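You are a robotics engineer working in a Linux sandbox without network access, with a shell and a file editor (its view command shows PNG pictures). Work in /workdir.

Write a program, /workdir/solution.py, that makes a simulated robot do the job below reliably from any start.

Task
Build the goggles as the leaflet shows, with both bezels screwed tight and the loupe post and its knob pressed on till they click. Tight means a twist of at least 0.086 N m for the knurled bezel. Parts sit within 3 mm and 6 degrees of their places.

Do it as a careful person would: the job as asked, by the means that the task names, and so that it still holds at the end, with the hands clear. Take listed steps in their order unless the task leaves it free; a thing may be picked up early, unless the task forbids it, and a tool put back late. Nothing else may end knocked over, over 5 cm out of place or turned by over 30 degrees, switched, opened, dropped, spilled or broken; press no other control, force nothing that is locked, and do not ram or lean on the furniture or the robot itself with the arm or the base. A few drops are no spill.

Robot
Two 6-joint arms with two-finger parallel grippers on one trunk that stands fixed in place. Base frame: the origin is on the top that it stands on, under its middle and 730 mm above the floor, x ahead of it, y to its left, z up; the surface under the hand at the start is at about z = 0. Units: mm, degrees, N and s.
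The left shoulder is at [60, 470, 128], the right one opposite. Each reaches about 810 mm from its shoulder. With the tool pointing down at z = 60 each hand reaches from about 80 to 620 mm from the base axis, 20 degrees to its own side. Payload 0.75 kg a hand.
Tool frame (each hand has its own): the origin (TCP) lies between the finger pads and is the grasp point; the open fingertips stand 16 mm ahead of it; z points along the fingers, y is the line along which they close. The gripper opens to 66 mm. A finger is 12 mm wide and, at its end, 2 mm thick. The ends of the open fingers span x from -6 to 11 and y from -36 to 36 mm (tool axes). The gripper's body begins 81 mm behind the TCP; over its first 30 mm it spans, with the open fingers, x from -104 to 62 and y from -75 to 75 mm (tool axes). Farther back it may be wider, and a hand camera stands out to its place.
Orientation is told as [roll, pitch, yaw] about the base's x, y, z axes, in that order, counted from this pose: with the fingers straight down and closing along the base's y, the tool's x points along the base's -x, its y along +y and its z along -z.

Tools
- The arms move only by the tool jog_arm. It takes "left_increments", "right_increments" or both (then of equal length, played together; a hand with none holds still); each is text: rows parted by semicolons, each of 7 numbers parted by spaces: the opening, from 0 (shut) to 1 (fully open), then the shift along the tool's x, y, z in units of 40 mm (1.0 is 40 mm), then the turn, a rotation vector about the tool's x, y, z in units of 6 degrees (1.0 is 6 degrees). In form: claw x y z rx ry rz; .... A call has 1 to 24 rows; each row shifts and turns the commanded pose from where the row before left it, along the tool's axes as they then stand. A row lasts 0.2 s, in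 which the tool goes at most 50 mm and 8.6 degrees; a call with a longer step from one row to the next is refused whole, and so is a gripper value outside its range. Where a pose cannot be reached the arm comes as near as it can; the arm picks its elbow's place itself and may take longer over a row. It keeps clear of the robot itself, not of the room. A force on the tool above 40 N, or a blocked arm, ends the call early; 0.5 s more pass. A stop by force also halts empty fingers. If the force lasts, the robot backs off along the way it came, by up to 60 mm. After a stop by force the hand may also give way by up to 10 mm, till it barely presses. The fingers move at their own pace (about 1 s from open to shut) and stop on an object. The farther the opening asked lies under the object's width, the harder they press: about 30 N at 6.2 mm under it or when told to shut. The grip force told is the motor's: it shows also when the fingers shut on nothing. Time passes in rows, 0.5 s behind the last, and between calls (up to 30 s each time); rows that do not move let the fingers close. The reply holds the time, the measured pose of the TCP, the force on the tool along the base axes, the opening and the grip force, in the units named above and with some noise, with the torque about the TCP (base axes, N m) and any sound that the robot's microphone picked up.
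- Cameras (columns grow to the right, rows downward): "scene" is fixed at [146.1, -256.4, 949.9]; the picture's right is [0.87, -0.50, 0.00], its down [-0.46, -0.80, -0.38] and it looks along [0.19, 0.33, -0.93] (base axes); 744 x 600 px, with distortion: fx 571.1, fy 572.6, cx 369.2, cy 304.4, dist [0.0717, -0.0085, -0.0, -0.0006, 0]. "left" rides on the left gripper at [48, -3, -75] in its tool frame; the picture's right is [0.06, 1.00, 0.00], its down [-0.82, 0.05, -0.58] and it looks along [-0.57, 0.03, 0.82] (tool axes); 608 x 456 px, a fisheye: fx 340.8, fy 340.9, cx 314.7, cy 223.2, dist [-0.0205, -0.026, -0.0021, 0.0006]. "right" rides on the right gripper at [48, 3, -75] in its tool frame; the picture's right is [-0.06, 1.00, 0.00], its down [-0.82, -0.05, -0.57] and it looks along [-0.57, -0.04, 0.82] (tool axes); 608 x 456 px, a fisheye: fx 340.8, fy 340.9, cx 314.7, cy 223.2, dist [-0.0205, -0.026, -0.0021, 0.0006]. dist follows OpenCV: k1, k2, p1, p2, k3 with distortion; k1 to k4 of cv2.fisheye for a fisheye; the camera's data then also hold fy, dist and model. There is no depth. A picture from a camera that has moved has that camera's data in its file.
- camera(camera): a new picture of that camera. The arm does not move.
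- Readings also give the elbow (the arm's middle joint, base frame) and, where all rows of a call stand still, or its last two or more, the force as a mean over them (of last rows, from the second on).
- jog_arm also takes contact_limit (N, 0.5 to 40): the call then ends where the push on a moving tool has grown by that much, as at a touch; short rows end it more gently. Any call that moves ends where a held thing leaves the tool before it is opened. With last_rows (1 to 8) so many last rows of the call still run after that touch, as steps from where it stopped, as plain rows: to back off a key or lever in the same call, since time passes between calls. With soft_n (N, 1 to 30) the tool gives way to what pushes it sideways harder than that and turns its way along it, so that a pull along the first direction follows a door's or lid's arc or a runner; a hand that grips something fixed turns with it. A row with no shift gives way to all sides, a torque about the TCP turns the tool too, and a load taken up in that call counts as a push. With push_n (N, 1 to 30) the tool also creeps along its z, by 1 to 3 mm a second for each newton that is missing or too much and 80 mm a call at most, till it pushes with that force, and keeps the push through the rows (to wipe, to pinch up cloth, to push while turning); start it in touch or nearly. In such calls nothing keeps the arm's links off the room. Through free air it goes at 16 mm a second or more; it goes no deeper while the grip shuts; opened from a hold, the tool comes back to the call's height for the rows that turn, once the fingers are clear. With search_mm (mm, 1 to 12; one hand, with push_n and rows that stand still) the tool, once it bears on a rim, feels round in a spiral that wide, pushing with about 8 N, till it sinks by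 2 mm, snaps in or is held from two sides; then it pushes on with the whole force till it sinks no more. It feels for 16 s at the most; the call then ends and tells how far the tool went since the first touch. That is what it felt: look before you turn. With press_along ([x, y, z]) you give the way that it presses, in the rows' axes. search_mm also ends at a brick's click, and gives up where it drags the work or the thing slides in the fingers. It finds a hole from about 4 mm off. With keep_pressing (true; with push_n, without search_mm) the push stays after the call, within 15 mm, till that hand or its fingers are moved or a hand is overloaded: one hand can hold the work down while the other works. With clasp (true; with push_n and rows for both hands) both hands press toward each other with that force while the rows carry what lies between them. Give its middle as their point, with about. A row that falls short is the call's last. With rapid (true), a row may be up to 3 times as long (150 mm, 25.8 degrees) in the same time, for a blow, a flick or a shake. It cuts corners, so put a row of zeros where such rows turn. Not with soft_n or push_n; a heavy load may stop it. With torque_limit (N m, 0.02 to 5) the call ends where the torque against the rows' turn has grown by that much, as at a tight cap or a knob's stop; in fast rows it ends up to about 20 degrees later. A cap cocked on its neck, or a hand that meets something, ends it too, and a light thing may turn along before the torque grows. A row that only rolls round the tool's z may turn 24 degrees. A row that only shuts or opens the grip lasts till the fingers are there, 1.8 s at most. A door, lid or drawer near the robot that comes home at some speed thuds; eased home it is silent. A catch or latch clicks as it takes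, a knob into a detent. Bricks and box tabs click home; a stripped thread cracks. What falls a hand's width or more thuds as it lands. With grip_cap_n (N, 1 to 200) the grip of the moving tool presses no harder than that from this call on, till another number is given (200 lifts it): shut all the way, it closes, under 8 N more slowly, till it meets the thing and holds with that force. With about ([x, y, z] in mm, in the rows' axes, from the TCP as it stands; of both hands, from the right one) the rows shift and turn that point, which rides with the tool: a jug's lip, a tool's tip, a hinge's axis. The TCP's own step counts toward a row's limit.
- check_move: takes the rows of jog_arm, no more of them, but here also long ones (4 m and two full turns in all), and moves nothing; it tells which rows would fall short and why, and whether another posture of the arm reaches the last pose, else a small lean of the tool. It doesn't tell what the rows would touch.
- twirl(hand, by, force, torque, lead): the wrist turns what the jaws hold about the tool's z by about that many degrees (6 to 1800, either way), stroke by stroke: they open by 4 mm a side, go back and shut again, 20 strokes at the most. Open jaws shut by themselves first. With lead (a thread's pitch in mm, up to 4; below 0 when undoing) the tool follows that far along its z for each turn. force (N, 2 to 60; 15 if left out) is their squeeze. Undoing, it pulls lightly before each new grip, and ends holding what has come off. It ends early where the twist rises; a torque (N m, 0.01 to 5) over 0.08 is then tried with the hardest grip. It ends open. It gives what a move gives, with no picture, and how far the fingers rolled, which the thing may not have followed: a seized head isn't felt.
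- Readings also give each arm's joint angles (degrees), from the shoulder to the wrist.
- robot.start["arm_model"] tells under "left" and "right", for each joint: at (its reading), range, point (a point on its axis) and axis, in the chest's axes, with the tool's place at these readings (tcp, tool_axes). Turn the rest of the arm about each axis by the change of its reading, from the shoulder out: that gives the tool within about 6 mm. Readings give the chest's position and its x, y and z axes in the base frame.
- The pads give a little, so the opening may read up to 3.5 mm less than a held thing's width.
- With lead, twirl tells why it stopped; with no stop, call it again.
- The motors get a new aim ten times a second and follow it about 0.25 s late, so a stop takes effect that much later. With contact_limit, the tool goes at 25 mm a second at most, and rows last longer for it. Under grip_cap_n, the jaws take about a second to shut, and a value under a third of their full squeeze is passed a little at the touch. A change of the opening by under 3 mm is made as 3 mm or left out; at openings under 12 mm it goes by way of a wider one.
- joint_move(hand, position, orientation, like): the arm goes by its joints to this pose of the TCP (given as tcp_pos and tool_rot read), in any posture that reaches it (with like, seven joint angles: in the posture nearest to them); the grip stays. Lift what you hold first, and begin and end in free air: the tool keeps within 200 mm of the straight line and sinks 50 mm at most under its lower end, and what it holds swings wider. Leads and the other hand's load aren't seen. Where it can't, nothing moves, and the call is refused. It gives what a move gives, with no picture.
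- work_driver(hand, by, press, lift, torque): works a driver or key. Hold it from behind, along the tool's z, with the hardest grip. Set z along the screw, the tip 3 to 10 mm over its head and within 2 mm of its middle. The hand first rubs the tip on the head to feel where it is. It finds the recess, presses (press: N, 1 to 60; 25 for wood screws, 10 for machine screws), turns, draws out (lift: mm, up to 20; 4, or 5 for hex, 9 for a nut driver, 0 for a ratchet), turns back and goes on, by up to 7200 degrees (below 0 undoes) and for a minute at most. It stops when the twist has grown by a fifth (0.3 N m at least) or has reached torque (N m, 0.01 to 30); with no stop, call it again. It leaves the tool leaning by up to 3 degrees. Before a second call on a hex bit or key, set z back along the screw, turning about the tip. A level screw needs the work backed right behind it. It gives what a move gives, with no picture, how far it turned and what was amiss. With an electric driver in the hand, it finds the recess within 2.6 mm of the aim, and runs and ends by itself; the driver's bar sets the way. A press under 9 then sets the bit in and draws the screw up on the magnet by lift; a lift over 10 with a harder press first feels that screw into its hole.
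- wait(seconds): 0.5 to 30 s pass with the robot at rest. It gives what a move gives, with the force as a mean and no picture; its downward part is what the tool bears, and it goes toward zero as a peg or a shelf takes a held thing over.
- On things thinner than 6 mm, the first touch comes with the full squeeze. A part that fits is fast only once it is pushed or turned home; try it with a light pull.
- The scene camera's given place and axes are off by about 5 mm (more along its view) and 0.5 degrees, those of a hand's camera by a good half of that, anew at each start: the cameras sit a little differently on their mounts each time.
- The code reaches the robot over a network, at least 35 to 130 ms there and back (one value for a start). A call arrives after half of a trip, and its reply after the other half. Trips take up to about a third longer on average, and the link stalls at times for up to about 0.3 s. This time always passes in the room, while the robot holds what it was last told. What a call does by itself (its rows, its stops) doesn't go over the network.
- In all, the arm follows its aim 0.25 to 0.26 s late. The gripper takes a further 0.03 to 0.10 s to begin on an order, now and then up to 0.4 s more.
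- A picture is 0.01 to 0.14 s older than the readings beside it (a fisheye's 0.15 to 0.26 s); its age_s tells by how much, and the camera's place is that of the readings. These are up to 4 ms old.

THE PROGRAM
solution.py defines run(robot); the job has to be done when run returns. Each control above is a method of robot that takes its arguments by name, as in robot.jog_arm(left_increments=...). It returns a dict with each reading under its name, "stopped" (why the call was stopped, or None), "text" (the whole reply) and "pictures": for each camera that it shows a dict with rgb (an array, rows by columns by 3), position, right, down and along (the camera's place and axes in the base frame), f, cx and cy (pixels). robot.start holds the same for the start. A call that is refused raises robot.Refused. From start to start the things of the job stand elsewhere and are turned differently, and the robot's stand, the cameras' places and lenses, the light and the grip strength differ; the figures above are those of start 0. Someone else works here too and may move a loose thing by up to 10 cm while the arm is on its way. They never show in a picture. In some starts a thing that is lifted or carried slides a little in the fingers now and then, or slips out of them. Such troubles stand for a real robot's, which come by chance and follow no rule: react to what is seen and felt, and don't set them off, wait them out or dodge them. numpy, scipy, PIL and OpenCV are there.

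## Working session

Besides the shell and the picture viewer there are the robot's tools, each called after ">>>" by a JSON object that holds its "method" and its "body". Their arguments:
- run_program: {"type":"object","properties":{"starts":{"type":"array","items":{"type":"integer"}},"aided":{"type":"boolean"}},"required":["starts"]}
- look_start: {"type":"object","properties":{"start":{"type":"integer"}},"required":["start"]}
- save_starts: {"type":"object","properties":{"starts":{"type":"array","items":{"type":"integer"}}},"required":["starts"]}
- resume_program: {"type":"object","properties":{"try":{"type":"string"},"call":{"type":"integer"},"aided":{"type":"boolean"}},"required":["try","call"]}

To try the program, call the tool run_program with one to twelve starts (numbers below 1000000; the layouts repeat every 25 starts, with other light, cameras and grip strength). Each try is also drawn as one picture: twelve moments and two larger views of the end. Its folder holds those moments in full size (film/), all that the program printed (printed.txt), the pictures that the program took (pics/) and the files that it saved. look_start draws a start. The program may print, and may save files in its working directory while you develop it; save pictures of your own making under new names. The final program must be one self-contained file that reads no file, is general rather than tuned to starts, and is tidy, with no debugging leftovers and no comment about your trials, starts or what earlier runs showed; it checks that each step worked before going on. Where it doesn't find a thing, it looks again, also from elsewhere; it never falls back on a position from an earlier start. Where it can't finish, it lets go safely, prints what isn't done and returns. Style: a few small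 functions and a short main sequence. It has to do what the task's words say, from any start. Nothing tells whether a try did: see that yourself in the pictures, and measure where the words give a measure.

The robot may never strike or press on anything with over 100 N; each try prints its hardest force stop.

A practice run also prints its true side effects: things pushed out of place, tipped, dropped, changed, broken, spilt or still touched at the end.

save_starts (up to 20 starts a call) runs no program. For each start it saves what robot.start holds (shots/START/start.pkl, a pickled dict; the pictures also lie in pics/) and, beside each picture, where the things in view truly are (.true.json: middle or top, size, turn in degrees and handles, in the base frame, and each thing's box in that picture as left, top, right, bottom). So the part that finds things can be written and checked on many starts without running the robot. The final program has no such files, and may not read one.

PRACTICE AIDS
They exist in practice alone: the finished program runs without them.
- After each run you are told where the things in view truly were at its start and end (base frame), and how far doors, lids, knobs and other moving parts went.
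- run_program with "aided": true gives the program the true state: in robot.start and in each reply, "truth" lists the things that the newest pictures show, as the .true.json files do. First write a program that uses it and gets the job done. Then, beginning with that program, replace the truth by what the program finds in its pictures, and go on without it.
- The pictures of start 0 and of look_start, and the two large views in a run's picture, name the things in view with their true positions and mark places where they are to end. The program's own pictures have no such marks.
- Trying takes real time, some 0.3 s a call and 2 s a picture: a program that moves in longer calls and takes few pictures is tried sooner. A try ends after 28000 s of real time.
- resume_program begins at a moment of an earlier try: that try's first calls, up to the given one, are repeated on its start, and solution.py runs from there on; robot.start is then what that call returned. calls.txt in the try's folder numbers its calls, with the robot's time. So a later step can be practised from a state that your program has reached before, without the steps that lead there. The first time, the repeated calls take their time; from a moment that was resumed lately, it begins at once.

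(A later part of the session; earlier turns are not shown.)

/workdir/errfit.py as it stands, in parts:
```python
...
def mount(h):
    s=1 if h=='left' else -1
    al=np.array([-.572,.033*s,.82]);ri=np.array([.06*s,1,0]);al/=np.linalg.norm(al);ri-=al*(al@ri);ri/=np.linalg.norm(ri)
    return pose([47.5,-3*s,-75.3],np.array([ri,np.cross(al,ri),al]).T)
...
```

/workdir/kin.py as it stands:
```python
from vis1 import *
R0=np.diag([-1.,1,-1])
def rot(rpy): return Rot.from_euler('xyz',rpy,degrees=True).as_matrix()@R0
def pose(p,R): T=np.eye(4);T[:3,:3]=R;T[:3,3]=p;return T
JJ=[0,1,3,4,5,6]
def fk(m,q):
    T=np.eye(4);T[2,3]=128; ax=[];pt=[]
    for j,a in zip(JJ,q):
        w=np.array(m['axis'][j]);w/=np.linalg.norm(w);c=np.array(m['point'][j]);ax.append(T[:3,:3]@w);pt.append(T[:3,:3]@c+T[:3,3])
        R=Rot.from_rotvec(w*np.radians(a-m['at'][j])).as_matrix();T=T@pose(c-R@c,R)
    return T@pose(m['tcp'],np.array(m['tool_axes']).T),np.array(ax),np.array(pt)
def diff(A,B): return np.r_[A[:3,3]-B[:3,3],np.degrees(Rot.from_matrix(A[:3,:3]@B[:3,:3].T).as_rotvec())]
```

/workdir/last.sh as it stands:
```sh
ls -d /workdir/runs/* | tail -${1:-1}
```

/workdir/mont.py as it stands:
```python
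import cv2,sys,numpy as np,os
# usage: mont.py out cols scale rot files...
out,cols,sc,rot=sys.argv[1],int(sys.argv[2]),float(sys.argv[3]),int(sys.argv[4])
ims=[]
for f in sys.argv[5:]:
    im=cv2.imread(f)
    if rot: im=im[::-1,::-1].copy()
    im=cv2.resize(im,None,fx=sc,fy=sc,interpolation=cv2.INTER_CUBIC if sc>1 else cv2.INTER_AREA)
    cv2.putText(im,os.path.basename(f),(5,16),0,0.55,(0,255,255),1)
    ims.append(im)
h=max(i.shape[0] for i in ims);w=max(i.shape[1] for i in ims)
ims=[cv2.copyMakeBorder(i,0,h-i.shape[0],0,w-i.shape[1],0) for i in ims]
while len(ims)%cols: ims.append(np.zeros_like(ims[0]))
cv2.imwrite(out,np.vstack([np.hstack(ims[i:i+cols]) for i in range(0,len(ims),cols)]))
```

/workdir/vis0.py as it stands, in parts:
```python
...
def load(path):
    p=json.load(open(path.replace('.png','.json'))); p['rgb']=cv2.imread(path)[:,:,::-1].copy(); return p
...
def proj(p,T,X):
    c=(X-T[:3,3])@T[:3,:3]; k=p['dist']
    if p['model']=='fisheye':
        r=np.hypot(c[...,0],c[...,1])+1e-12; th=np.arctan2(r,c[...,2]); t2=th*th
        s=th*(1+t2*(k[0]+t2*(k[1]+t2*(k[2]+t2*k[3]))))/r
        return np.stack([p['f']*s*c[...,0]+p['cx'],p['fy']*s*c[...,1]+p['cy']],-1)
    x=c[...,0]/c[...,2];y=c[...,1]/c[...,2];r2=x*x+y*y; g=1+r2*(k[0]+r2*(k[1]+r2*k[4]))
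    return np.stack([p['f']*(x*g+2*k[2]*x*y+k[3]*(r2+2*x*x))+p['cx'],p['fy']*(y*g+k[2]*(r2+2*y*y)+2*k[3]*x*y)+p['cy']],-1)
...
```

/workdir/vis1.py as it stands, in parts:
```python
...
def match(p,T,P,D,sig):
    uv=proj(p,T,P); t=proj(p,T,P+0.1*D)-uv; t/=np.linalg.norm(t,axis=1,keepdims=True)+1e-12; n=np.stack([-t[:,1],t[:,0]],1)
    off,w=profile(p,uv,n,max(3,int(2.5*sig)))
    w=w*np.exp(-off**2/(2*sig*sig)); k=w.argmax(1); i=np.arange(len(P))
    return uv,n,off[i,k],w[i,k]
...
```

>>> {"method": "run_program", "body": {"starts": [15], "aided": true}}

```text
start 15: the program ran to its end; ended at 172 s after 219 calls; force stops 0; side effects: none; picture: runs/009_start15/film.png
truly, at the start (base frame, mm): goggle frame middle [325.0, 50.0, 27.0], turned -90.0 degrees; green lens middle [350.0, -165.0, 21.0], turned -90.0 degrees; orange lens middle [415.0, 220.0, 21.0], turned -90.0 degrees; copper cog fret middle [415.0, -110.0, 21.0], turned -90.0 degrees; silver cross fret middle [350.0, 265.0, 21.0], turned -90.0 degrees; large loupe middle [436.0, 65.0, 15.0], turned -70.0 degrees; small loupe middle [472.0, 271.0, 15.0], turned 179.0 degrees; knurled bezel middle [275.0, 225.0, 15.0], turned -90.0 degrees; knurled bezel middle [274.0, -215.0, 15.0], turned 69.0 degrees; loupe post middle [440.0, -35.0, 40.0], turned -90.0 degrees; copper knob middle [498.0, 61.0, 17.0], turned 161.0 degrees; beige project board middle [370.0, 50.0, 10.0], turned -90.0 degrees; goggles leaflet middle [643.0, 44.0, 133.0], turned -90.0 degrees
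truly, at the end (base frame, mm): goggle frame middle [325.0, 50.0, 27.0], turned -90.0 degrees; green lens middle [350.0, -165.0, 21.0], turned -90.0 degrees; orange lens middle [415.0, 220.0, 21.0], turned -90.0 degrees; copper cog fret middle [415.0, -110.0, 21.0], turned -90.0 degrees; silver cross fret middle [350.0, 265.0, 21.0], turned -90.0 degrees; large loupe middle [436.0, 65.0, 15.0], turned -70.0 degrees; small loupe middle [472.0, 271.0, 15.0], turned 179.0 degrees; knurled bezel middle [275.0, 225.0, 15.0], turned -90.0 degrees; knurled bezel middle [274.0, -215.0, 15.0], turned 69.0 degrees; loupe post middle [440.0, -35.0, 40.0], turned -90.0 degrees; copper knob middle [498.0, 61.0, 17.0], turned 161.0 degrees; beige project board middle [370.0, 50.0, 10.0], turned -90.0 degrees
```

```bash
cd /workdir; D=$(sh last.sh); cat $D/log.txt; python3 mont.py /tmp/m.png 3 1.0 1 $(ls $D/pics/*right.png | tail -5)
```

```text
joint 0 0.05:-0.03 0.10:-0.02 0.15:-0.02 0.20:0.08 0.25:0.08 0.30:0.15 0.35:0.15 0.40:0.24 0.45:0.26 0.50:0.25 0.55:0.26 0.60:0.34 0.65:0.35 0.70:0.43 0.65:0.46 0.60:0.44 0.55:0.44 0.50:0.44 0.45:0.44 0.40:0.46 0.35:0.46 0.30:0.44 0.25:0.43 0.20:0.41 0.15:0.25 0.10:0.23 0.05:0.20 0.00:0.19 -0.05:0.19 -0.10:0.14 -0.15:0.15 -0.20:0.06 -0.15:0.01 -0.10:0.00 -0.05:0.00 0.00:-0.01 
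  all [-0.01  0.85  0.18  0.02  0.41 -0.02]
joint 1 0.20:0.89 0.40:0.87 0.60:1.19 0.80:1.21 1.00:1.39 1.20:1.55 1.40:1.91 1.60:1.93 1.80:2.01 2.00:2.12 2.20:2.43 2.40:2.79 2.60:2.79 2.80:3.13 3.00:3.12 3.20:3.36 3.00:3.45 2.80:3.43 2.60:3.37 2.40:3.43 2.20:3.45 2.00:3.44 1.80:3.42 1.60:3.40 1.40:3.33 1.20:3.36 1.00:2.98 0.80:2.92 0.60:2.97 0.40:2.33 0.20:2.33 0.00:2.27 -0.20:1.78 -0.40:1.73 -0.60:1.37 -0.80:1.30 -0.60:1.22 -0.40:1.30 -0.20:1.28 0.00:1.27 
  all [-0.02  1.27  0.53 -0.06 -0.05 -0.03]
joint 2 0.10:0.52 0.20:0.54 0.30:0.63 0.40:1.07 0.50:1.11 0.60:0.96 0.70:1.00 0.80:0.98 0.90:1.03 1.00:1.03 1.10:1.57 1.20:1.86 1.30:1.90 1.40:1.92 1.50:1.79 1.60:1.65 1.50:1.65 1.40:1.78 1.30:1.50 1.20:1.49 1.10:1.28 1.00:1.20 0.90:1.28 0.80:1.29 0.70:1.28 0.60:1.19 0.50:0.89 0.40:0.89 0.30:0.74 0.20:0.74 0.10:0.74 0.00:0.73 -0.10:0.28 -0.20:0.32 -0.30:0.10 -0.40:0.32 -0.30:0.30 -0.20:0.30 -0.10:0.27 0.00:0.05 
  all [-0.    1.07  0.05 -0.03  0.41 -0.01]
joint 3 0.10:0.02 0.20:0.02 0.30:0.02 0.40:0.02 0.50:0.41 0.60:0.44 0.70:0.44 0.80:0.56 0.90:0.50 1.00:0.56 0.90:0.59 0.80:0.64 0.70:0.61 0.60:0.61 0.50:0.61 0.40:0.61 0.30:0.30 0.20:0.30 0.10:0.30 0.00:0.30 -0.10:0.08 -0.20:0.08 -0.30:0.08 -0.40:-0.15 -0.30:-0.18 -0.20:-0.23 -0.10:-0.23 -0.00:-0.01 
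  all [-0.    1.03  0.35 -0.01 -0.08 -0.01]
joint 4 0.10:0.06 0.20:0.06 0.30:0.02 0.40:-0.12 0.50:0.00 0.60:0.61 0.70:0.65 0.80:0.69 0.90:0.57 1.00:0.58 0.90:0.58 0.80:0.55 0.70:0.55 0.60:0.57 0.50:0.58 0.40:0.21 0.30:0.21 0.20:0.26 0.10:0.30 0.00:-0.13 -0.10:-0.09 -0.20:-0.15 -0.30:-0.21 -0.40:-0.18 -0.30:-0.13 -0.20:-0.13 -0.10:-0.12 0.00:-0.21 
  all [-0.03  0.97  0.51  0.13 -0.21  0.05]
joint 5 0.10:0.05 0.20:0.05 0.30:0.05 0.40:0.05 0.50:0.48 0.60:0.49 0.70:0.48 0.80:0.56 0.70:0.66 0.60:0.66 0.50:0.66 0.40:0.66 0.30:0.24 0.20:0.24 0.10:0.24 0.00:0.24 -0.10:0.24 -0.20:-0.03 -0.30:-0.15 -0.40:-0.16 -0.30:-0.16 -0.20:-0.16 -0.10:-0.16 0.00:-0.16 
  all [-0.03  1.06  0.33  0.16  0.03 -0.16]
1 65.9 0.2
0.72 48.1 0.0
0.45 30.0 0.1
0.22 15.2 0.2
0 0.0 24.1
```

View /tmp/m.png

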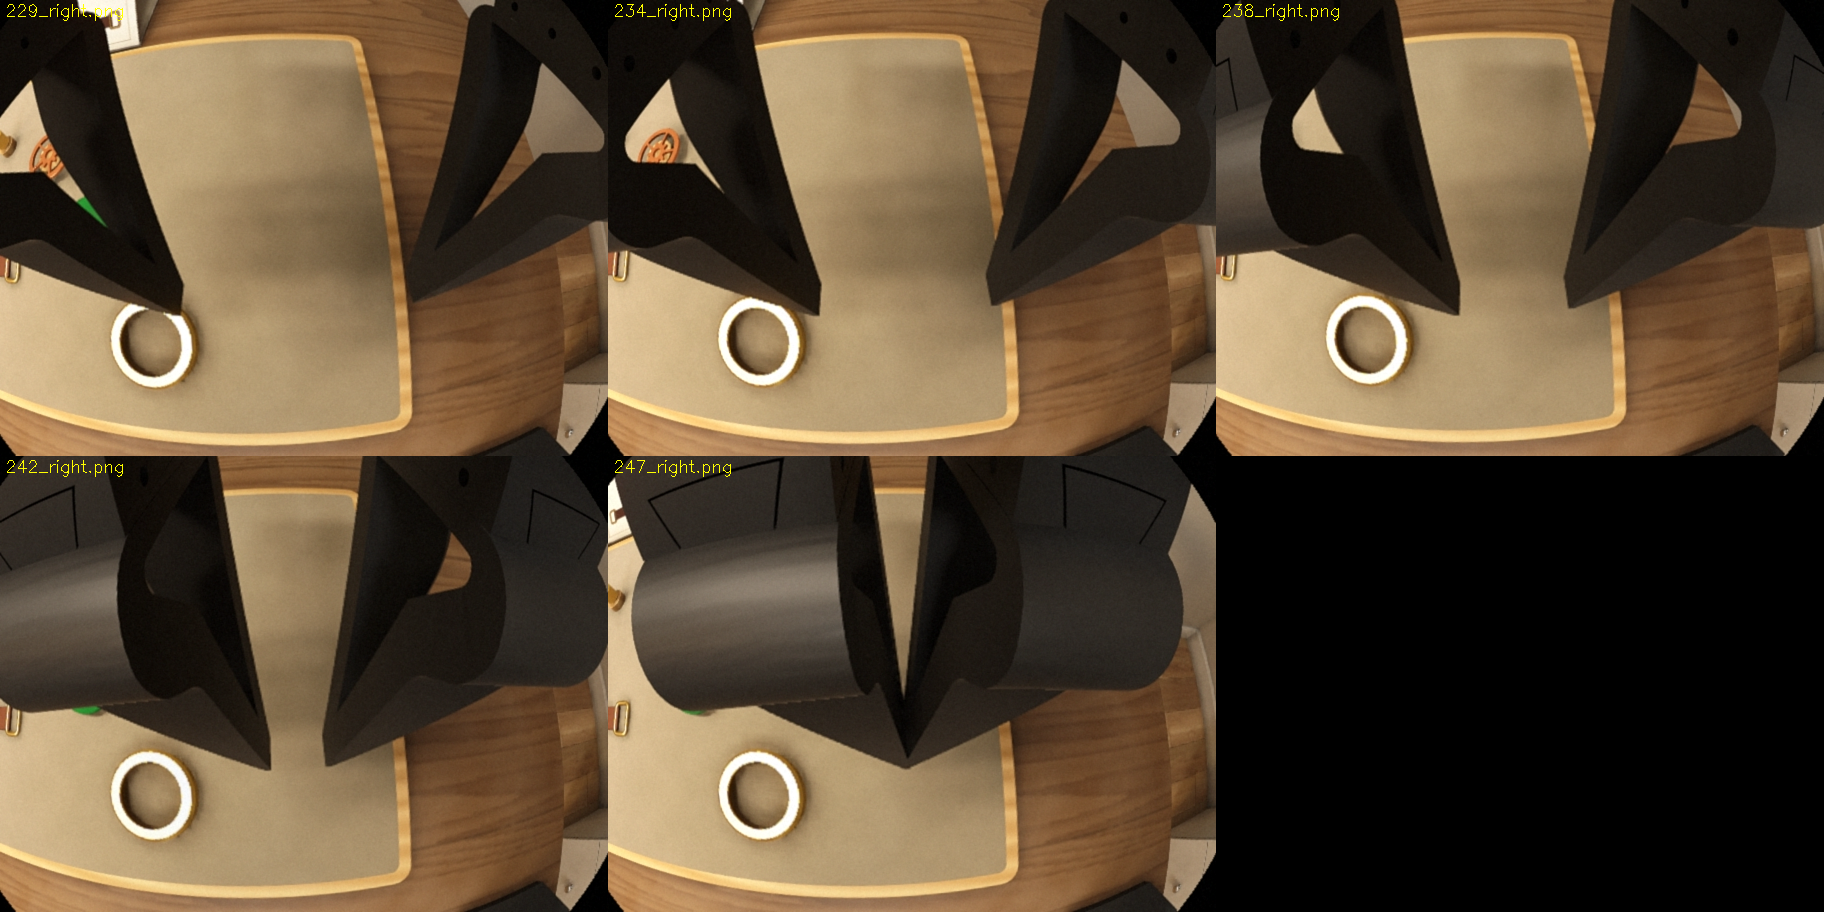

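```bash
cd /workdir; cat > fing.py <<'E'
from errfit import *
pics=pickle.load(open('runs/009_start15/fing.pkl','rb'))
M0=se3([-5.6,.75,3.6,.15,0,0])@mount('right')
# rough corner picks in the turned picture
obs={1:dict(far=[(183,285),(406,272)],near=[(181,315),(413,301)],base=[(110,30),(470,15)],kn=[(0,250),(608,222)]),
     .45:dict(far=[(243,282),(348,277)],near=[(243,315),(353,307)]),.22:dict(far=[(270,285),(323,283)],near=[(270,314),(325,311)])}
for nm in('far','near'):
    def f(x):
        return np.ravel([proj(pics[g][1],M0,np.array([x[0],s*(pics[g][0]/2+x[1]),x[2]]))-(607-u,455-v) for g in obs for s,(u,v) in zip((1,-1),obs[g][nm])])
    s=least_squares(f,[0,0,16]);print(nm,s.x,s.fun)
ims=[]
for g in (1,.22):
    w,p=pics[g];im=(255*(p['rgb'][::-1,::-1,::-1]/255.)**.5).astype(np.uint8);im=cv2.resize(im,None,fx=1.6,fy=1.6,interpolation=cv2.INTER_CUBIC)
    for x in range(0,608,50):cv2.line(im,(int(x*1.6),0),(int(x*1.6),8),(0,255,255));cv2.putText(im,str(x),(int(x*1.6),20),0,.4,(0,255,255))
    for x in range(0,456,50):cv2.line(im,(0,int(x*1.6)),(8,int(x*1.6)),(0,255,255));cv2.putText(im,str(x),(10,int(x*1.6)),0,.4,(0,255,255))
    ims.append(im)
cv2.imwrite('/tmp/m.png',np.hstack(ims))
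E
python3 fing.py
```

```text
far [-1.46  0.05 15.19] [-0.76 -0.5  -0.51 -1.7  -0.95 -1.83 -0.7  -1.25  0.2   2.23 -0.36  3.09]
near [ 7.81  0.07 15.4 ] [-0.2  -0.15  0.04 -1.07 -0.78  0.73 -0.14 -1.03 -0.73  0.72 -1.79  0.92]
```

View /tmp/m.png

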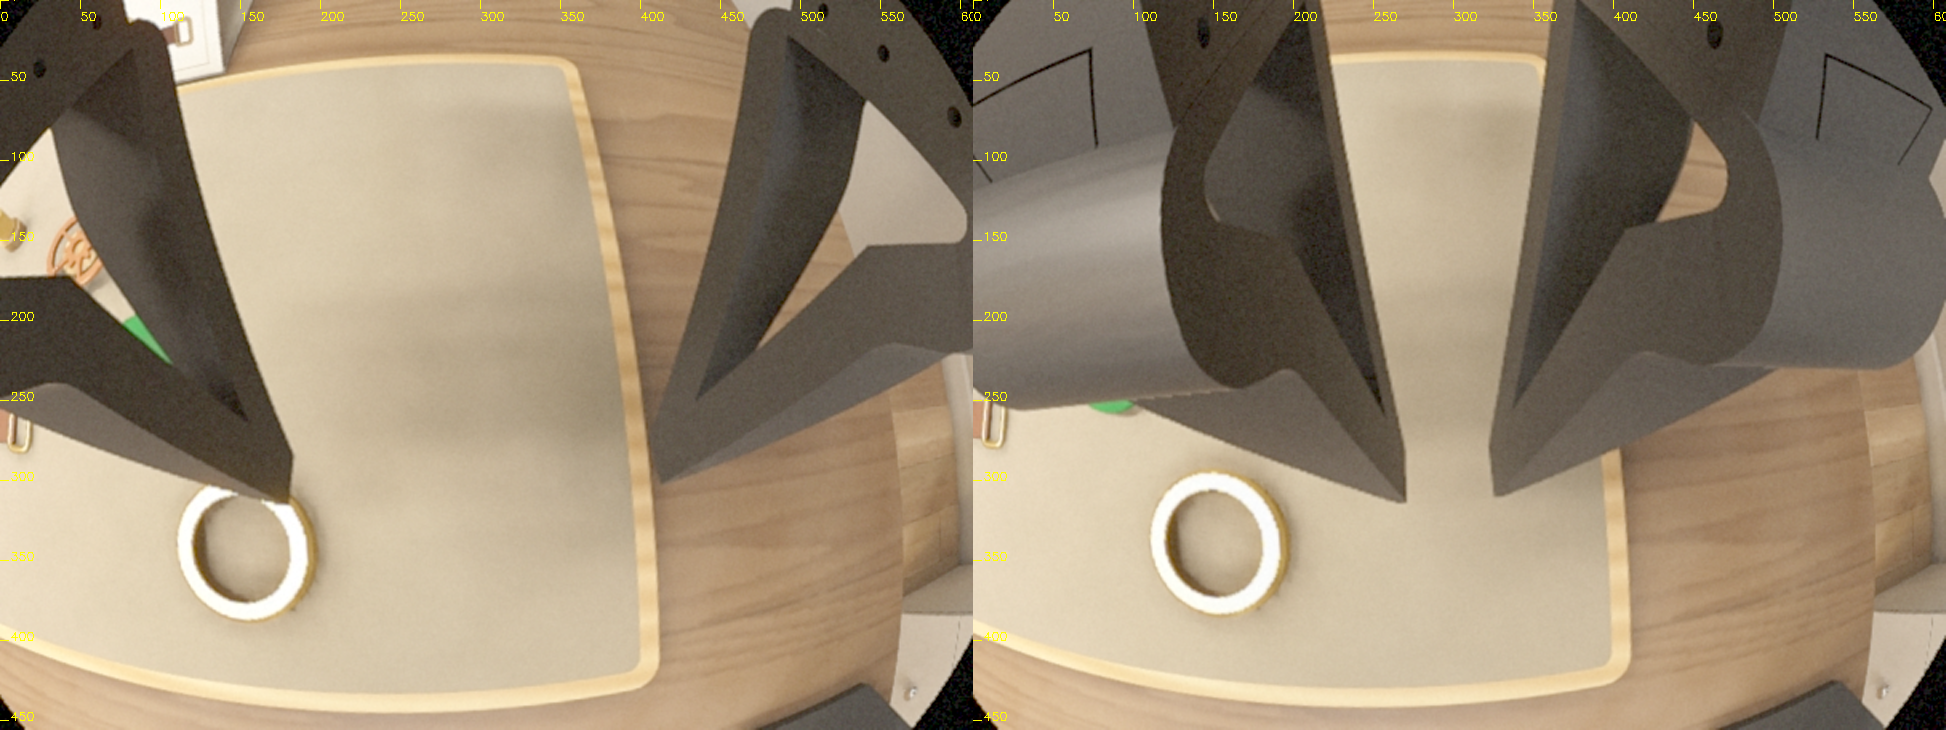

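```bash
cd /workdir; cat > fing2.py <<'E'
from errfit import *
pics=pickle.load(open('runs/009_start15/fing.pkl','rb'))
MT={('t2','left'):[-4.87,2.61,4.83],('t2','right'):[-1.52,1.19,-.88],('11','left'):[-2.02,2.29,-5.88],('11','right'):[-1.86,.71,2.44],('15','left'):[-3.56,3.44,-1.49],('15','right'):[-5.6,.75,3.63]}
groups={}
for d in ['runs/007_start2','runs/007_start11','runs/007_start15']:
    for v in pickle.load(open(d+'/views.pkl','rb'))['views'][::3]: groups.setdefault((d[-2:],v['h']),[]).append((66.,v['pic']))
for g in (1,.72,.45,.22): groups['15','right']+=[pics[g]]*2
F=dict(xf=-1.6,xn=7.8,xb=-14.,yb=1.5,x0=7.8,y0=.5,xc=15.,yc=14.)
def lines(F,w):
    P=[];D=[]
    for s in(1,-1):
        for a,b,n in(((F['xf']+1,0,16),(F['xn']-1,0,16),14),((F['xf'],0,16),(F['xb'],F['yb'],-30),30),((F['x0'],F['y0'],16),(F['xc'],F['yc'],-14),24)):
            p,d=seg((a[0],s*(w/2+a[1]),a[2]),(b[0],s*(w/2+b[1]),b[2]),n);P.append(p[1:]);D.append(d[1:])
    return np.vstack(P),np.vstack(D)
def init():
    M0=se3([-5.6,.75,4.3,.15,0,0])@mount('right')
    O={1:dict(B=[[(118,90),(150,195)],[(455,90),(432,180)]],C=[[(50,268),(120,294)],[(480,275),(550,243)]]),.22:dict(B=[[(234,100),(252,200)],[(346,100),(334,200)]],C=[[(150,270),(220,297)],[(380,289),(450,256)]])}
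    def f(x):
        G=dict(F);G.update(zip(['xb','yb','xc','yc'],x));o=[]
        for g in O:
            w,p=pics[g]
            for si,s in enumerate((1,-1)):
                for k,(a,b) in dict(B=((G['xf'],0,16),(G['xb'],G['yb'],-30)),C=((G['x0'],G['y0'],16),(G['xc'],G['yc'],-14))).items():
                    A=np.array([a[0],s*(w/2+a[1]),a[2]]);B=np.array([b[0],s*(w/2+b[1]),b[2]]);n=np.cross(A-M0[:3,3],B-M0[:3,3]);n/=np.linalg.norm(n)
                    for u,v in O[g][k][si]: o.append(340*n@M0[:3,:3]@ray(p,(607-u,455-v)))
        return np.r_[o,.01*x]
    s=least_squares(f,[-14,1.5,15,14]);print(s.x,s.fun);F.update(zip(['xb','yb','xc','yc'],s.x))
init()
Ms={k:se3(MT[k]+[0,0,0])@mount(k[1]) for k in groups}
for k in groups:
    best=(0,0)
    w,p=groups[k][1];P,D=lines(F,66.)
    for dx in np.arange(-3,3.1,1):
      for dy in np.arange(-3,3.1,1):
        for dz in (-2,0,2):
          for rz in (-3,-1.5,0,1.5,3):
            T=se3([dx,dy,dz,0,0,rz])@Ms[k];q=match(p,T,P,D,2.5)[3].mean()
            if q>best[0]:best=(q,T)
    Ms[k]=best[1]
keys=list(F)
for it,sig in enumerate([3,3,2,2,2,1.5,1.5,1,1,1,1,1]):
    H=np.eye(len(keys))*2;b=np.zeros(len(keys));S={};Q=[]
    for k,V in groups.items():
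        A=np.eye(6)*.1;B=0;c=0;T=Ms[k]
        for w,p in V:
            P,D=lines(F,w);uv,n,off,ww=match(p,T,P,D,sig);Q.append(ww.mean())
            J=np.stack([((proj(p,se3(np.eye(6)[j]*.01)@T,P)-uv)*n).sum(1)/.01 for j in range(6)],1)
            K=np.stack([((proj(p,T,lines({**F,j:F[j]+.01},w)[0])-uv)*n).sum(1)/.01 for j in keys],1)
            A=A+J.T@(J*ww[:,None]);B=B+J.T@(K*ww[:,None]);c=c+J.T@(ww*off);H+=K.T@(K*ww[:,None]);b+=K.T@(ww*off)
        A=np.linalg.inv(A);H-=B.T@A@B;b-=B.T@A@c;S[k]=(A,B,c)
    dx=np.linalg.solve(H,b)
    for j,e in zip(keys,dx):F[j]+=e
    for k,(A,B,c) in S.items():Ms[k]=se3(A@(c-B@dx))@Ms[k]
print(np.mean(Q),{k:round(float(v),2) for k,v in F.items()})
for k in Ms:
    E=Ms[k]@np.linalg.inv(mount(k[1]));print(k,diff(E,np.eye(4)),'campos',Ms[k][:3,3],'handeye',MT[k],'sd',np.sqrt(np.diag(S[k][0]))*.3*3)
E
python3 fing2.py
```

```text
[-19.41   4.43  11.97  18.13] [-3.   -0.59  2.92  2.67 -0.23 -2.79  0.56  2.59 -1.63 -1.57  0.5  -0.29 -3.47 -1.81  1.13  1.03 -0.19  0.04  0.12  0.18]
0.9518067365998704 {'xf': -2.8, 'xn': 7.81, 'xb': -18.7, 'yb': 4.37, 'x0': 7.1, 'y0': 1.72, 'xc': 13.26, 'yc': 14.78}
('t2', 'right') [-2.1   0.54 -0.5   0.19 -0.35  0.11] campos [ 45.85   3.87 -75.5 ] handeye [-1.52, 1.19, -0.88] sd [0.02 0.02 0.04 0.06 0.07 0.04]
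('t2', 'left') [-6.47  2.82  3.63 -0.02 -0.72 -0.06] campos [ 41.97  -0.25 -71.06] handeye [-4.87, 2.61, 4.83] sd [0.02 0.02 0.04 0.05 0.06 0.04]
('11', 'right') [-2.39  0.46  3.86  0.41 -0.38  0.03] campos [ 45.61   4.02 -71.1 ] handeye [-1.86, 0.71, 2.44] sd [0.02 0.02 0.04 0.06 0.07 0.04]
('11', 'left') [-2.48  3.01 -4.87 -0.21 -0.61  0.19] campos [ 45.82  -0.1  -79.65] handeye [-2.02, 2.29, -5.88] sd [0.02 0.02 0.05 0.06 0.07 0.04]
('15', 'right') [-6.3   0.51  4.24  0.16 -0.52  0.03] campos [ 41.89   3.75 -70.61] handeye [-5.6, 0.75, 3.63] sd [0.01 0.01 0.03 0.03 0.05 0.02]
('15', 'left') [-4.02  3.19 -1.49 -0.43 -0.52 -0.13] campos [ 44.14  -0.48 -76.33] handeye [-3.56, 3.44, -1.49] sd [0.02 0.02 0.04 0.06 0.07 0.04]
```

```bash
cd /workdir; ls; cat kin.py; cat errfit.py
```

```text
__pycache__
errfit.py
fing.py
fing2.py
fitkit.py
fitkit2.py
fitkit3.py
kin.py
last.sh
mont.py
pics
poses0.pkl
poses1.pkl
poses2.pkl
runs
shots
show_true.py
solution.py
start0
t.py
vis0.py
vis1.py
from vis1 import *
R0=np.diag([-1.,1,-1])
def rot(rpy): return Rot.from_euler('xyz',rpy,degrees=True).as_matrix()@R0
def pose(p,R): T=np.eye(4);T[:3,:3]=R;T[:3,3]=p;return T
JJ=[0,1,3,4,5,6]
def fk(m,q):
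    T=np.eye(4);T[2,3]=128; ax=[];pt=[]
    for j,a in zip(JJ,q):
        w=np.array(m['axis'][j]);w/=np.linalg.norm(w);c=np.array(m['point'][j]);ax.append(T[:3,:3]@w);pt.append(T[:3,:3]@c+T[:3,3])
        R=Rot.from_rotvec(w*np.radians(a-m['at'][j])).as_matrix();T=T@pose(c-R@c,R)
    return T@pose(m['tcp'],np.array(m['tool_axes']).T),np.array(ax),np.array(pt)
def diff(A,B): return np.r_[A[:3,3]-B[:3,3],np.degrees(Rot.from_matrix(A[:3,:3]@B[:3,:3].T).as_rotvec())]
from kin import *
np.set_printoptions(precision=2,suppress=True,linewidth=190)
res,G,INF=pickle.load(open('/workdir/poses2.pkl','rb'))
def mount(h):
    s=1 if h=='left' else -1
    al=np.array([-.572,.033*s,.82]);ri=np.array([.06*s,1,0]);al/=np.linalg.norm(al);ri-=al*(al@ri);ri/=np.linalg.norm(ri)
    return pose([47.5,-3*s,-75.3],np.array([ri,np.cross(al,ri),al]).T)
def ik(m,q,T):
    q=q.copy()
    for _ in range(4):
        F,ax,pt=fk(m,q);J=np.vstack([np.radians(np.cross(ax,F[:3,3]-pt)).T,ax.T]);q+=np.linalg.solve(J,diff(T,F))
    return q
def grav(m,q):
    F,ax,pt=fk(m,q); g=np.array([0,0,-1.])
    # masses at upper arm mid, forearm mid, hand
    ms=[(1,(pt[1]+pt[2])/2,.8),(3,(pt[2]+pt[4])/2,.7),(5,F[:3,3]+F[:3,:3]@np.array([-10,0,-115]),.9)]
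    return np.array([sum(mm*9.81e-3*np.cross(c-pt[j],g)@ax[j] for k,c,mm in ms if j<=k) for j in range(6)])
if __name__=='__main__':
 for d in ['runs/007_start2','runs/007_start11','runs/007_start15']:
  D=pickle.load(open(d+'/views.pkl','rb'))
  for h in('left','right'):
    m=D['start']['arm_model'][h];I=[i for i,v in enumerate(D['views']) if v['h']==h];Q=[]
    for i in I:
        r=D['views'][i]['r'];Q.append(ik(m,np.array(r[h+'_joint angles'])[JJ],pose(r[h+'_tcp_pos'],rot(r[h+'_tool_rot']))))
    TAU=[grav(m,q) for q in Q]
    W=[np.linalg.cholesky(np.linalg.inv(np.linalg.inv(INF[d,i])*9+np.diag([.3,.3,.3,.06,.06,.06])**2)).T for i in I]
    for name,sd in dict(off=[3]*6+[5]*3+[3]*3+[1e-3]*5+[1e-3]*6,comp=[3]*6+[5]*3+[3]*3+[3]*5+[1e-3]*6,base=[3]*6+[5]*3+[3]*3+[3]*5+[5,5,5,1,1,1]).items():
        def errs(x):
            o=[]
            for i,q,t in zip(I,Q,TAU):
                C=se3(x[17:23])@fk(m,q+x[:6]+np.r_[0,x[12:17]]*t)[0]@se3(x[6:12])@mount(h);E=np.linalg.inv(res[d,i])@C
                o.append(np.r_[E[:3,3],np.degrees(Rot.from_matrix(E[:3,:3]).as_rotvec())])
            return np.array(o)
        s=least_squares(lambda x:np.r_[np.einsum('nij,nj->ni',W,errs(x)).ravel(),x/sd],np.zeros(23),loss='soft_l1')
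        print(d[-2:],h,name,round(s.cost),'off',s.x[:6],'mount',s.x[6:12],'comp',s.x[12:17],'base',s.x[17:] if name=='base' else '','err',np.median(np.abs(errs(s.x)),0))
```

```bash
cd /workdir; cat vis0.py; cat vis1.py; cat mont.py; cat last.sh; cat show_true.py; ls runs
```

```text
import numpy as np, cv2, json
from scipy.spatial.transform import Rotation as Rot
from scipy.optimize import least_squares
from scipy import ndimage as ndi
def load(path):
    p=json.load(open(path.replace('.png','.json'))); p['rgb']=cv2.imread(path)[:,:,::-1].copy(); return p
def camT(p):
    T=np.eye(4); T[:3,:3]=np.array([p['right'],p['down'],p['along']]).T; u,s,vt=np.linalg.svd(T[:3,:3]); T[:3,:3]=u@vt; T[:3,3]=p['position']; return T
def proj(p,T,X):
    c=(X-T[:3,3])@T[:3,:3]; k=p['dist']
    if p['model']=='fisheye':
        r=np.hypot(c[...,0],c[...,1])+1e-12; th=np.arctan2(r,c[...,2]); t2=th*th
        s=th*(1+t2*(k[0]+t2*(k[1]+t2*(k[2]+t2*k[3]))))/r
        return np.stack([p['f']*s*c[...,0]+p['cx'],p['fy']*s*c[...,1]+p['cy']],-1)
    x=c[...,0]/c[...,2];y=c[...,1]/c[...,2];r2=x*x+y*y; g=1+r2*(k[0]+r2*(k[1]+r2*k[4]))
    return np.stack([p['f']*(x*g+2*k[2]*x*y+k[3]*(r2+2*x*x))+p['cx'],p['fy']*(y*g+k[2]*(r2+2*y*y)+2*k[3]*x*y)+p['cy']],-1)
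def ray(p,uv):
    uv=np.asarray(uv,float); x=(uv[...,0]-p['cx'])/p['f'];y=(uv[...,1]-p['cy'])/p['fy'];rd=np.hypot(x,y)+1e-12;k=p['dist'];th=rd.copy()
    for _ in range(12):
        t2=th*th; th=rd/(1+t2*(k[0]+t2*(k[1]+t2*(k[2]+t2*k[3]))))
    return np.stack([np.sin(th)*x/rd,np.sin(th)*y/rd,np.cos(th)],-1)
def circ(c,r,n=90,a0=0,a1=360):
    a=np.radians(np.linspace(a0,a1,n,endpoint=False)); return np.array(c)+np.stack([r*np.cos(a),r*np.sin(a),0*a],-1)
def draw(p,T,pts,sc=2,crop=None,col=(0,255,255),im=None):
    if im is None: im=cv2.resize(p['rgb'][:,:,::-1],None,fx=sc,fy=sc,interpolation=cv2.INTER_CUBIC)
    for X in pts:
        for u,v in (proj(p,T,X)+.5)*sc-.5:
            if abs(u)<5000 and abs(v)<5000: cv2.circle(im,(int(round(u)),int(round(v))),1,col,-1)
    return im
def ortho(p,T,z,x0,x1,y0,y1,res):
    xs=np.arange(x1,x0,-res);ys=np.arange(y1,y0,-res);X=np.stack(np.broadcast_arrays(xs[:,None],ys[None,:],z),-1).astype(float)
    uv=proj(p,T,X).astype(np.float32); return cv2.remap(p['rgb'],uv[...,0],uv[...,1],cv2.INTER_CUBIC)
from vis0 import *
import pickle
def feat(p):
    if 'g' not in p:
        f=cv2.GaussianBlur(p["rgb"].astype(np.float32),(0,0),0.8); nrm=cv2.GaussianBlur(f.mean(2),(0,0),8)[...,None]+25
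        p['g']=np.dstack([cv2.Sobel(f,cv2.CV_32F,1,0,ksize=1)/2,cv2.Sobel(f,cv2.CV_32F,0,1,ksize=1)/2])/nrm
    return p['g']
def hidden(P,eye,tubes,m=0.12):
    d=eye-P; hid=np.zeros(len(P),bool)
    dz=np.where(np.abs(d[:,2])<1e-6,1e-6,d[:,2]); a=d[:,0]**2+d[:,1]**2+1e-9
    for x,y,ri,ro,z0,z1 in tubes:
        ta=(z0+m-P[:,2])/dz; tb=(z1-m-P[:,2])/dz
        lo=np.maximum(np.minimum(ta,tb),0); hi=np.minimum(np.maximum(ta,tb),1)
        q=P[:,:2]-(x,y); tm=np.clip(-(q*d[:,:2]).sum(1)/a,lo,hi)
        rho=lambda t:np.hypot(*(q+t[:,None]*d[:,:2]).T)
        hid|=(lo<hi)&(rho(tm)<ro-m)&(np.maximum(rho(lo),rho(hi))>ri+m)
    return hid
def profile(p,uv,n,half):
    s=np.arange(-half-1,half+1.1,0.5); q=(uv[:,None]+s[None,:,None]*n[:,None]).astype(np.float32)
    g=feat(p); gx=cv2.remap(g[...,:3],q[...,0],q[...,1],cv2.INTER_CUBIC); gy=cv2.remap(g[...,3:],q[...,0],q[...,1],cv2.INTER_CUBIC)
    a=np.linalg.norm(gx*n[:,None,:1]+gy*n[:,None,1:],axis=-1); b=np.linalg.norm(gy*n[:,None,:1]-gx*n[:,None,1:],axis=-1)
    l,c,r=a[:,:-2],a[:,1:-1],a[:,2:]
    pk=(c>l)&(c>=r)&(c>1.5*b[:,1:-1])
    off=s[1:-1]+0.25*(l-r)/np.minimum(l-2*c+r,-1e-9)*pk
    return off,pk*c*c/(c*c+0.04**2)
def match(p,T,P,D,sig):
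    uv=proj(p,T,P); t=proj(p,T,P+0.1*D)-uv; t/=np.linalg.norm(t,axis=1,keepdims=True)+1e-12; n=np.stack([-t[:,1],t[:,0]],1)
    off,w=profile(p,uv,n,max(3,int(2.5*sig)))
    w=w*np.exp(-off**2/(2*sig*sig)); k=w.argmax(1); i=np.arange(len(P))
    return uv,n,off[i,k],w[i,k]
def se3(x):
    T=np.eye(4); T[:3,:3]=Rot.from_rotvec(np.radians(x[3:6])).as_matrix(); T[:3,3]=x[:3]; return T
def fingermask(p):
    if 'm' not in p:
        m=np.ones((456,608),np.uint8)
        for poly in ([(0,0),(140,0),(205,250),(205,330),(0,270)],[(608,0),(430,0),(380,250),(385,320),(608,250)]):
            cv2.fillPoly(m,[np.array([(607-x,455-y) for x,y in poly])],0)
        m[:4]=0;m[-4:]=0;m[:,:4]=0;m[:,-4:]=0
        yy,xx=np.mgrid[:456,:608]; m[np.hypot(xx-p['cx'],yy-p['cy'])>335]=0
        p['m']=m
    return p['m']
def inview(p,T,P):
    uv=np.rint(proj(p,T,P)).astype(int); ok=(uv[:,0]>=0)&(uv[:,0]<608)&(uv[:,1]>=0)&(uv[:,1]<456)&(((P-T[:3,3])@T[:3,2])>0)
    ok[ok]=fingermask(p)[uv[ok,1],uv[ok,0]]>0; return ok
def ring(x,y,r,z,n=None):
    n=n or 96; a=np.arange(n)*2*np.pi/n; c,s=np.cos(a),np.sin(a)
    return np.stack([x+r*c,y+r*s,z+0*a],1),np.stack([-s,c,0*a],1)
def seg(a,b,n):
    a,b=np.array(a,float),np.array(b,float); t=(np.arange(n)+.5)/n
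    return a+t[:,None]*(b-a),np.tile((b-a)/np.linalg.norm(b-a),(n,1))
import cv2,sys,numpy as np,os
# usage: mont.py out cols scale rot files...
out,cols,sc,rot=sys.argv[1],int(sys.argv[2]),float(sys.argv[3]),int(sys.argv[4])
ims=[]
for f in sys.argv[5:]:
    im=cv2.imread(f)
    if rot: im=im[::-1,::-1].copy()
    im=cv2.resize(im,None,fx=sc,fy=sc,interpolation=cv2.INTER_CUBIC if sc>1 else cv2.INTER_AREA)
    cv2.putText(im,os.path.basename(f),(5,16),0,0.55,(0,255,255),1)
    ims.append(im)
h=max(i.shape[0] for i in ims);w=max(i.shape[1] for i in ims)
ims=[cv2.copyMakeBorder(i,0,h-i.shape[0],0,w-i.shape[1],0) for i in ims]
while len(ims)%cols: ims.append(np.zeros_like(ims[0]))
cv2.imwrite(out,np.vstack([np.hstack(ims[i:i+cols]) for i in range(0,len(ims),cols)]))
ls -d /workdir/runs/* | tail -${1:-1}
import json,sys
for s in range(25):
    T={}
    for c in ['scene','left','right']:
        for t in json.load(open(f'shots/{s}/pics/000_{c}.true.json'))['things']:
            T[(t['name'],tuple(t.get('centre',[])))]=t
    out=[]
    for k,t in sorted(T.items()):
        if 'size' not in t: out.append(str(t)); continue
        n=t['name'].split(); n=n[0][:3]+n[-1][:4]
        out.append(f"{n} {t['centre'][0]:.0f},{t['centre'][1]:.0f},{t['centre'][2]:.0f} y{t['yaw']:.0f}"+(f" T{t['tilt']}" if t['tilt'] else ''))
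    print(s,' | '.join(out))
003_start2
004_start2
005_start3
006_start2
007_start11
007_start15
007_start2
008_start15
009_start15
```

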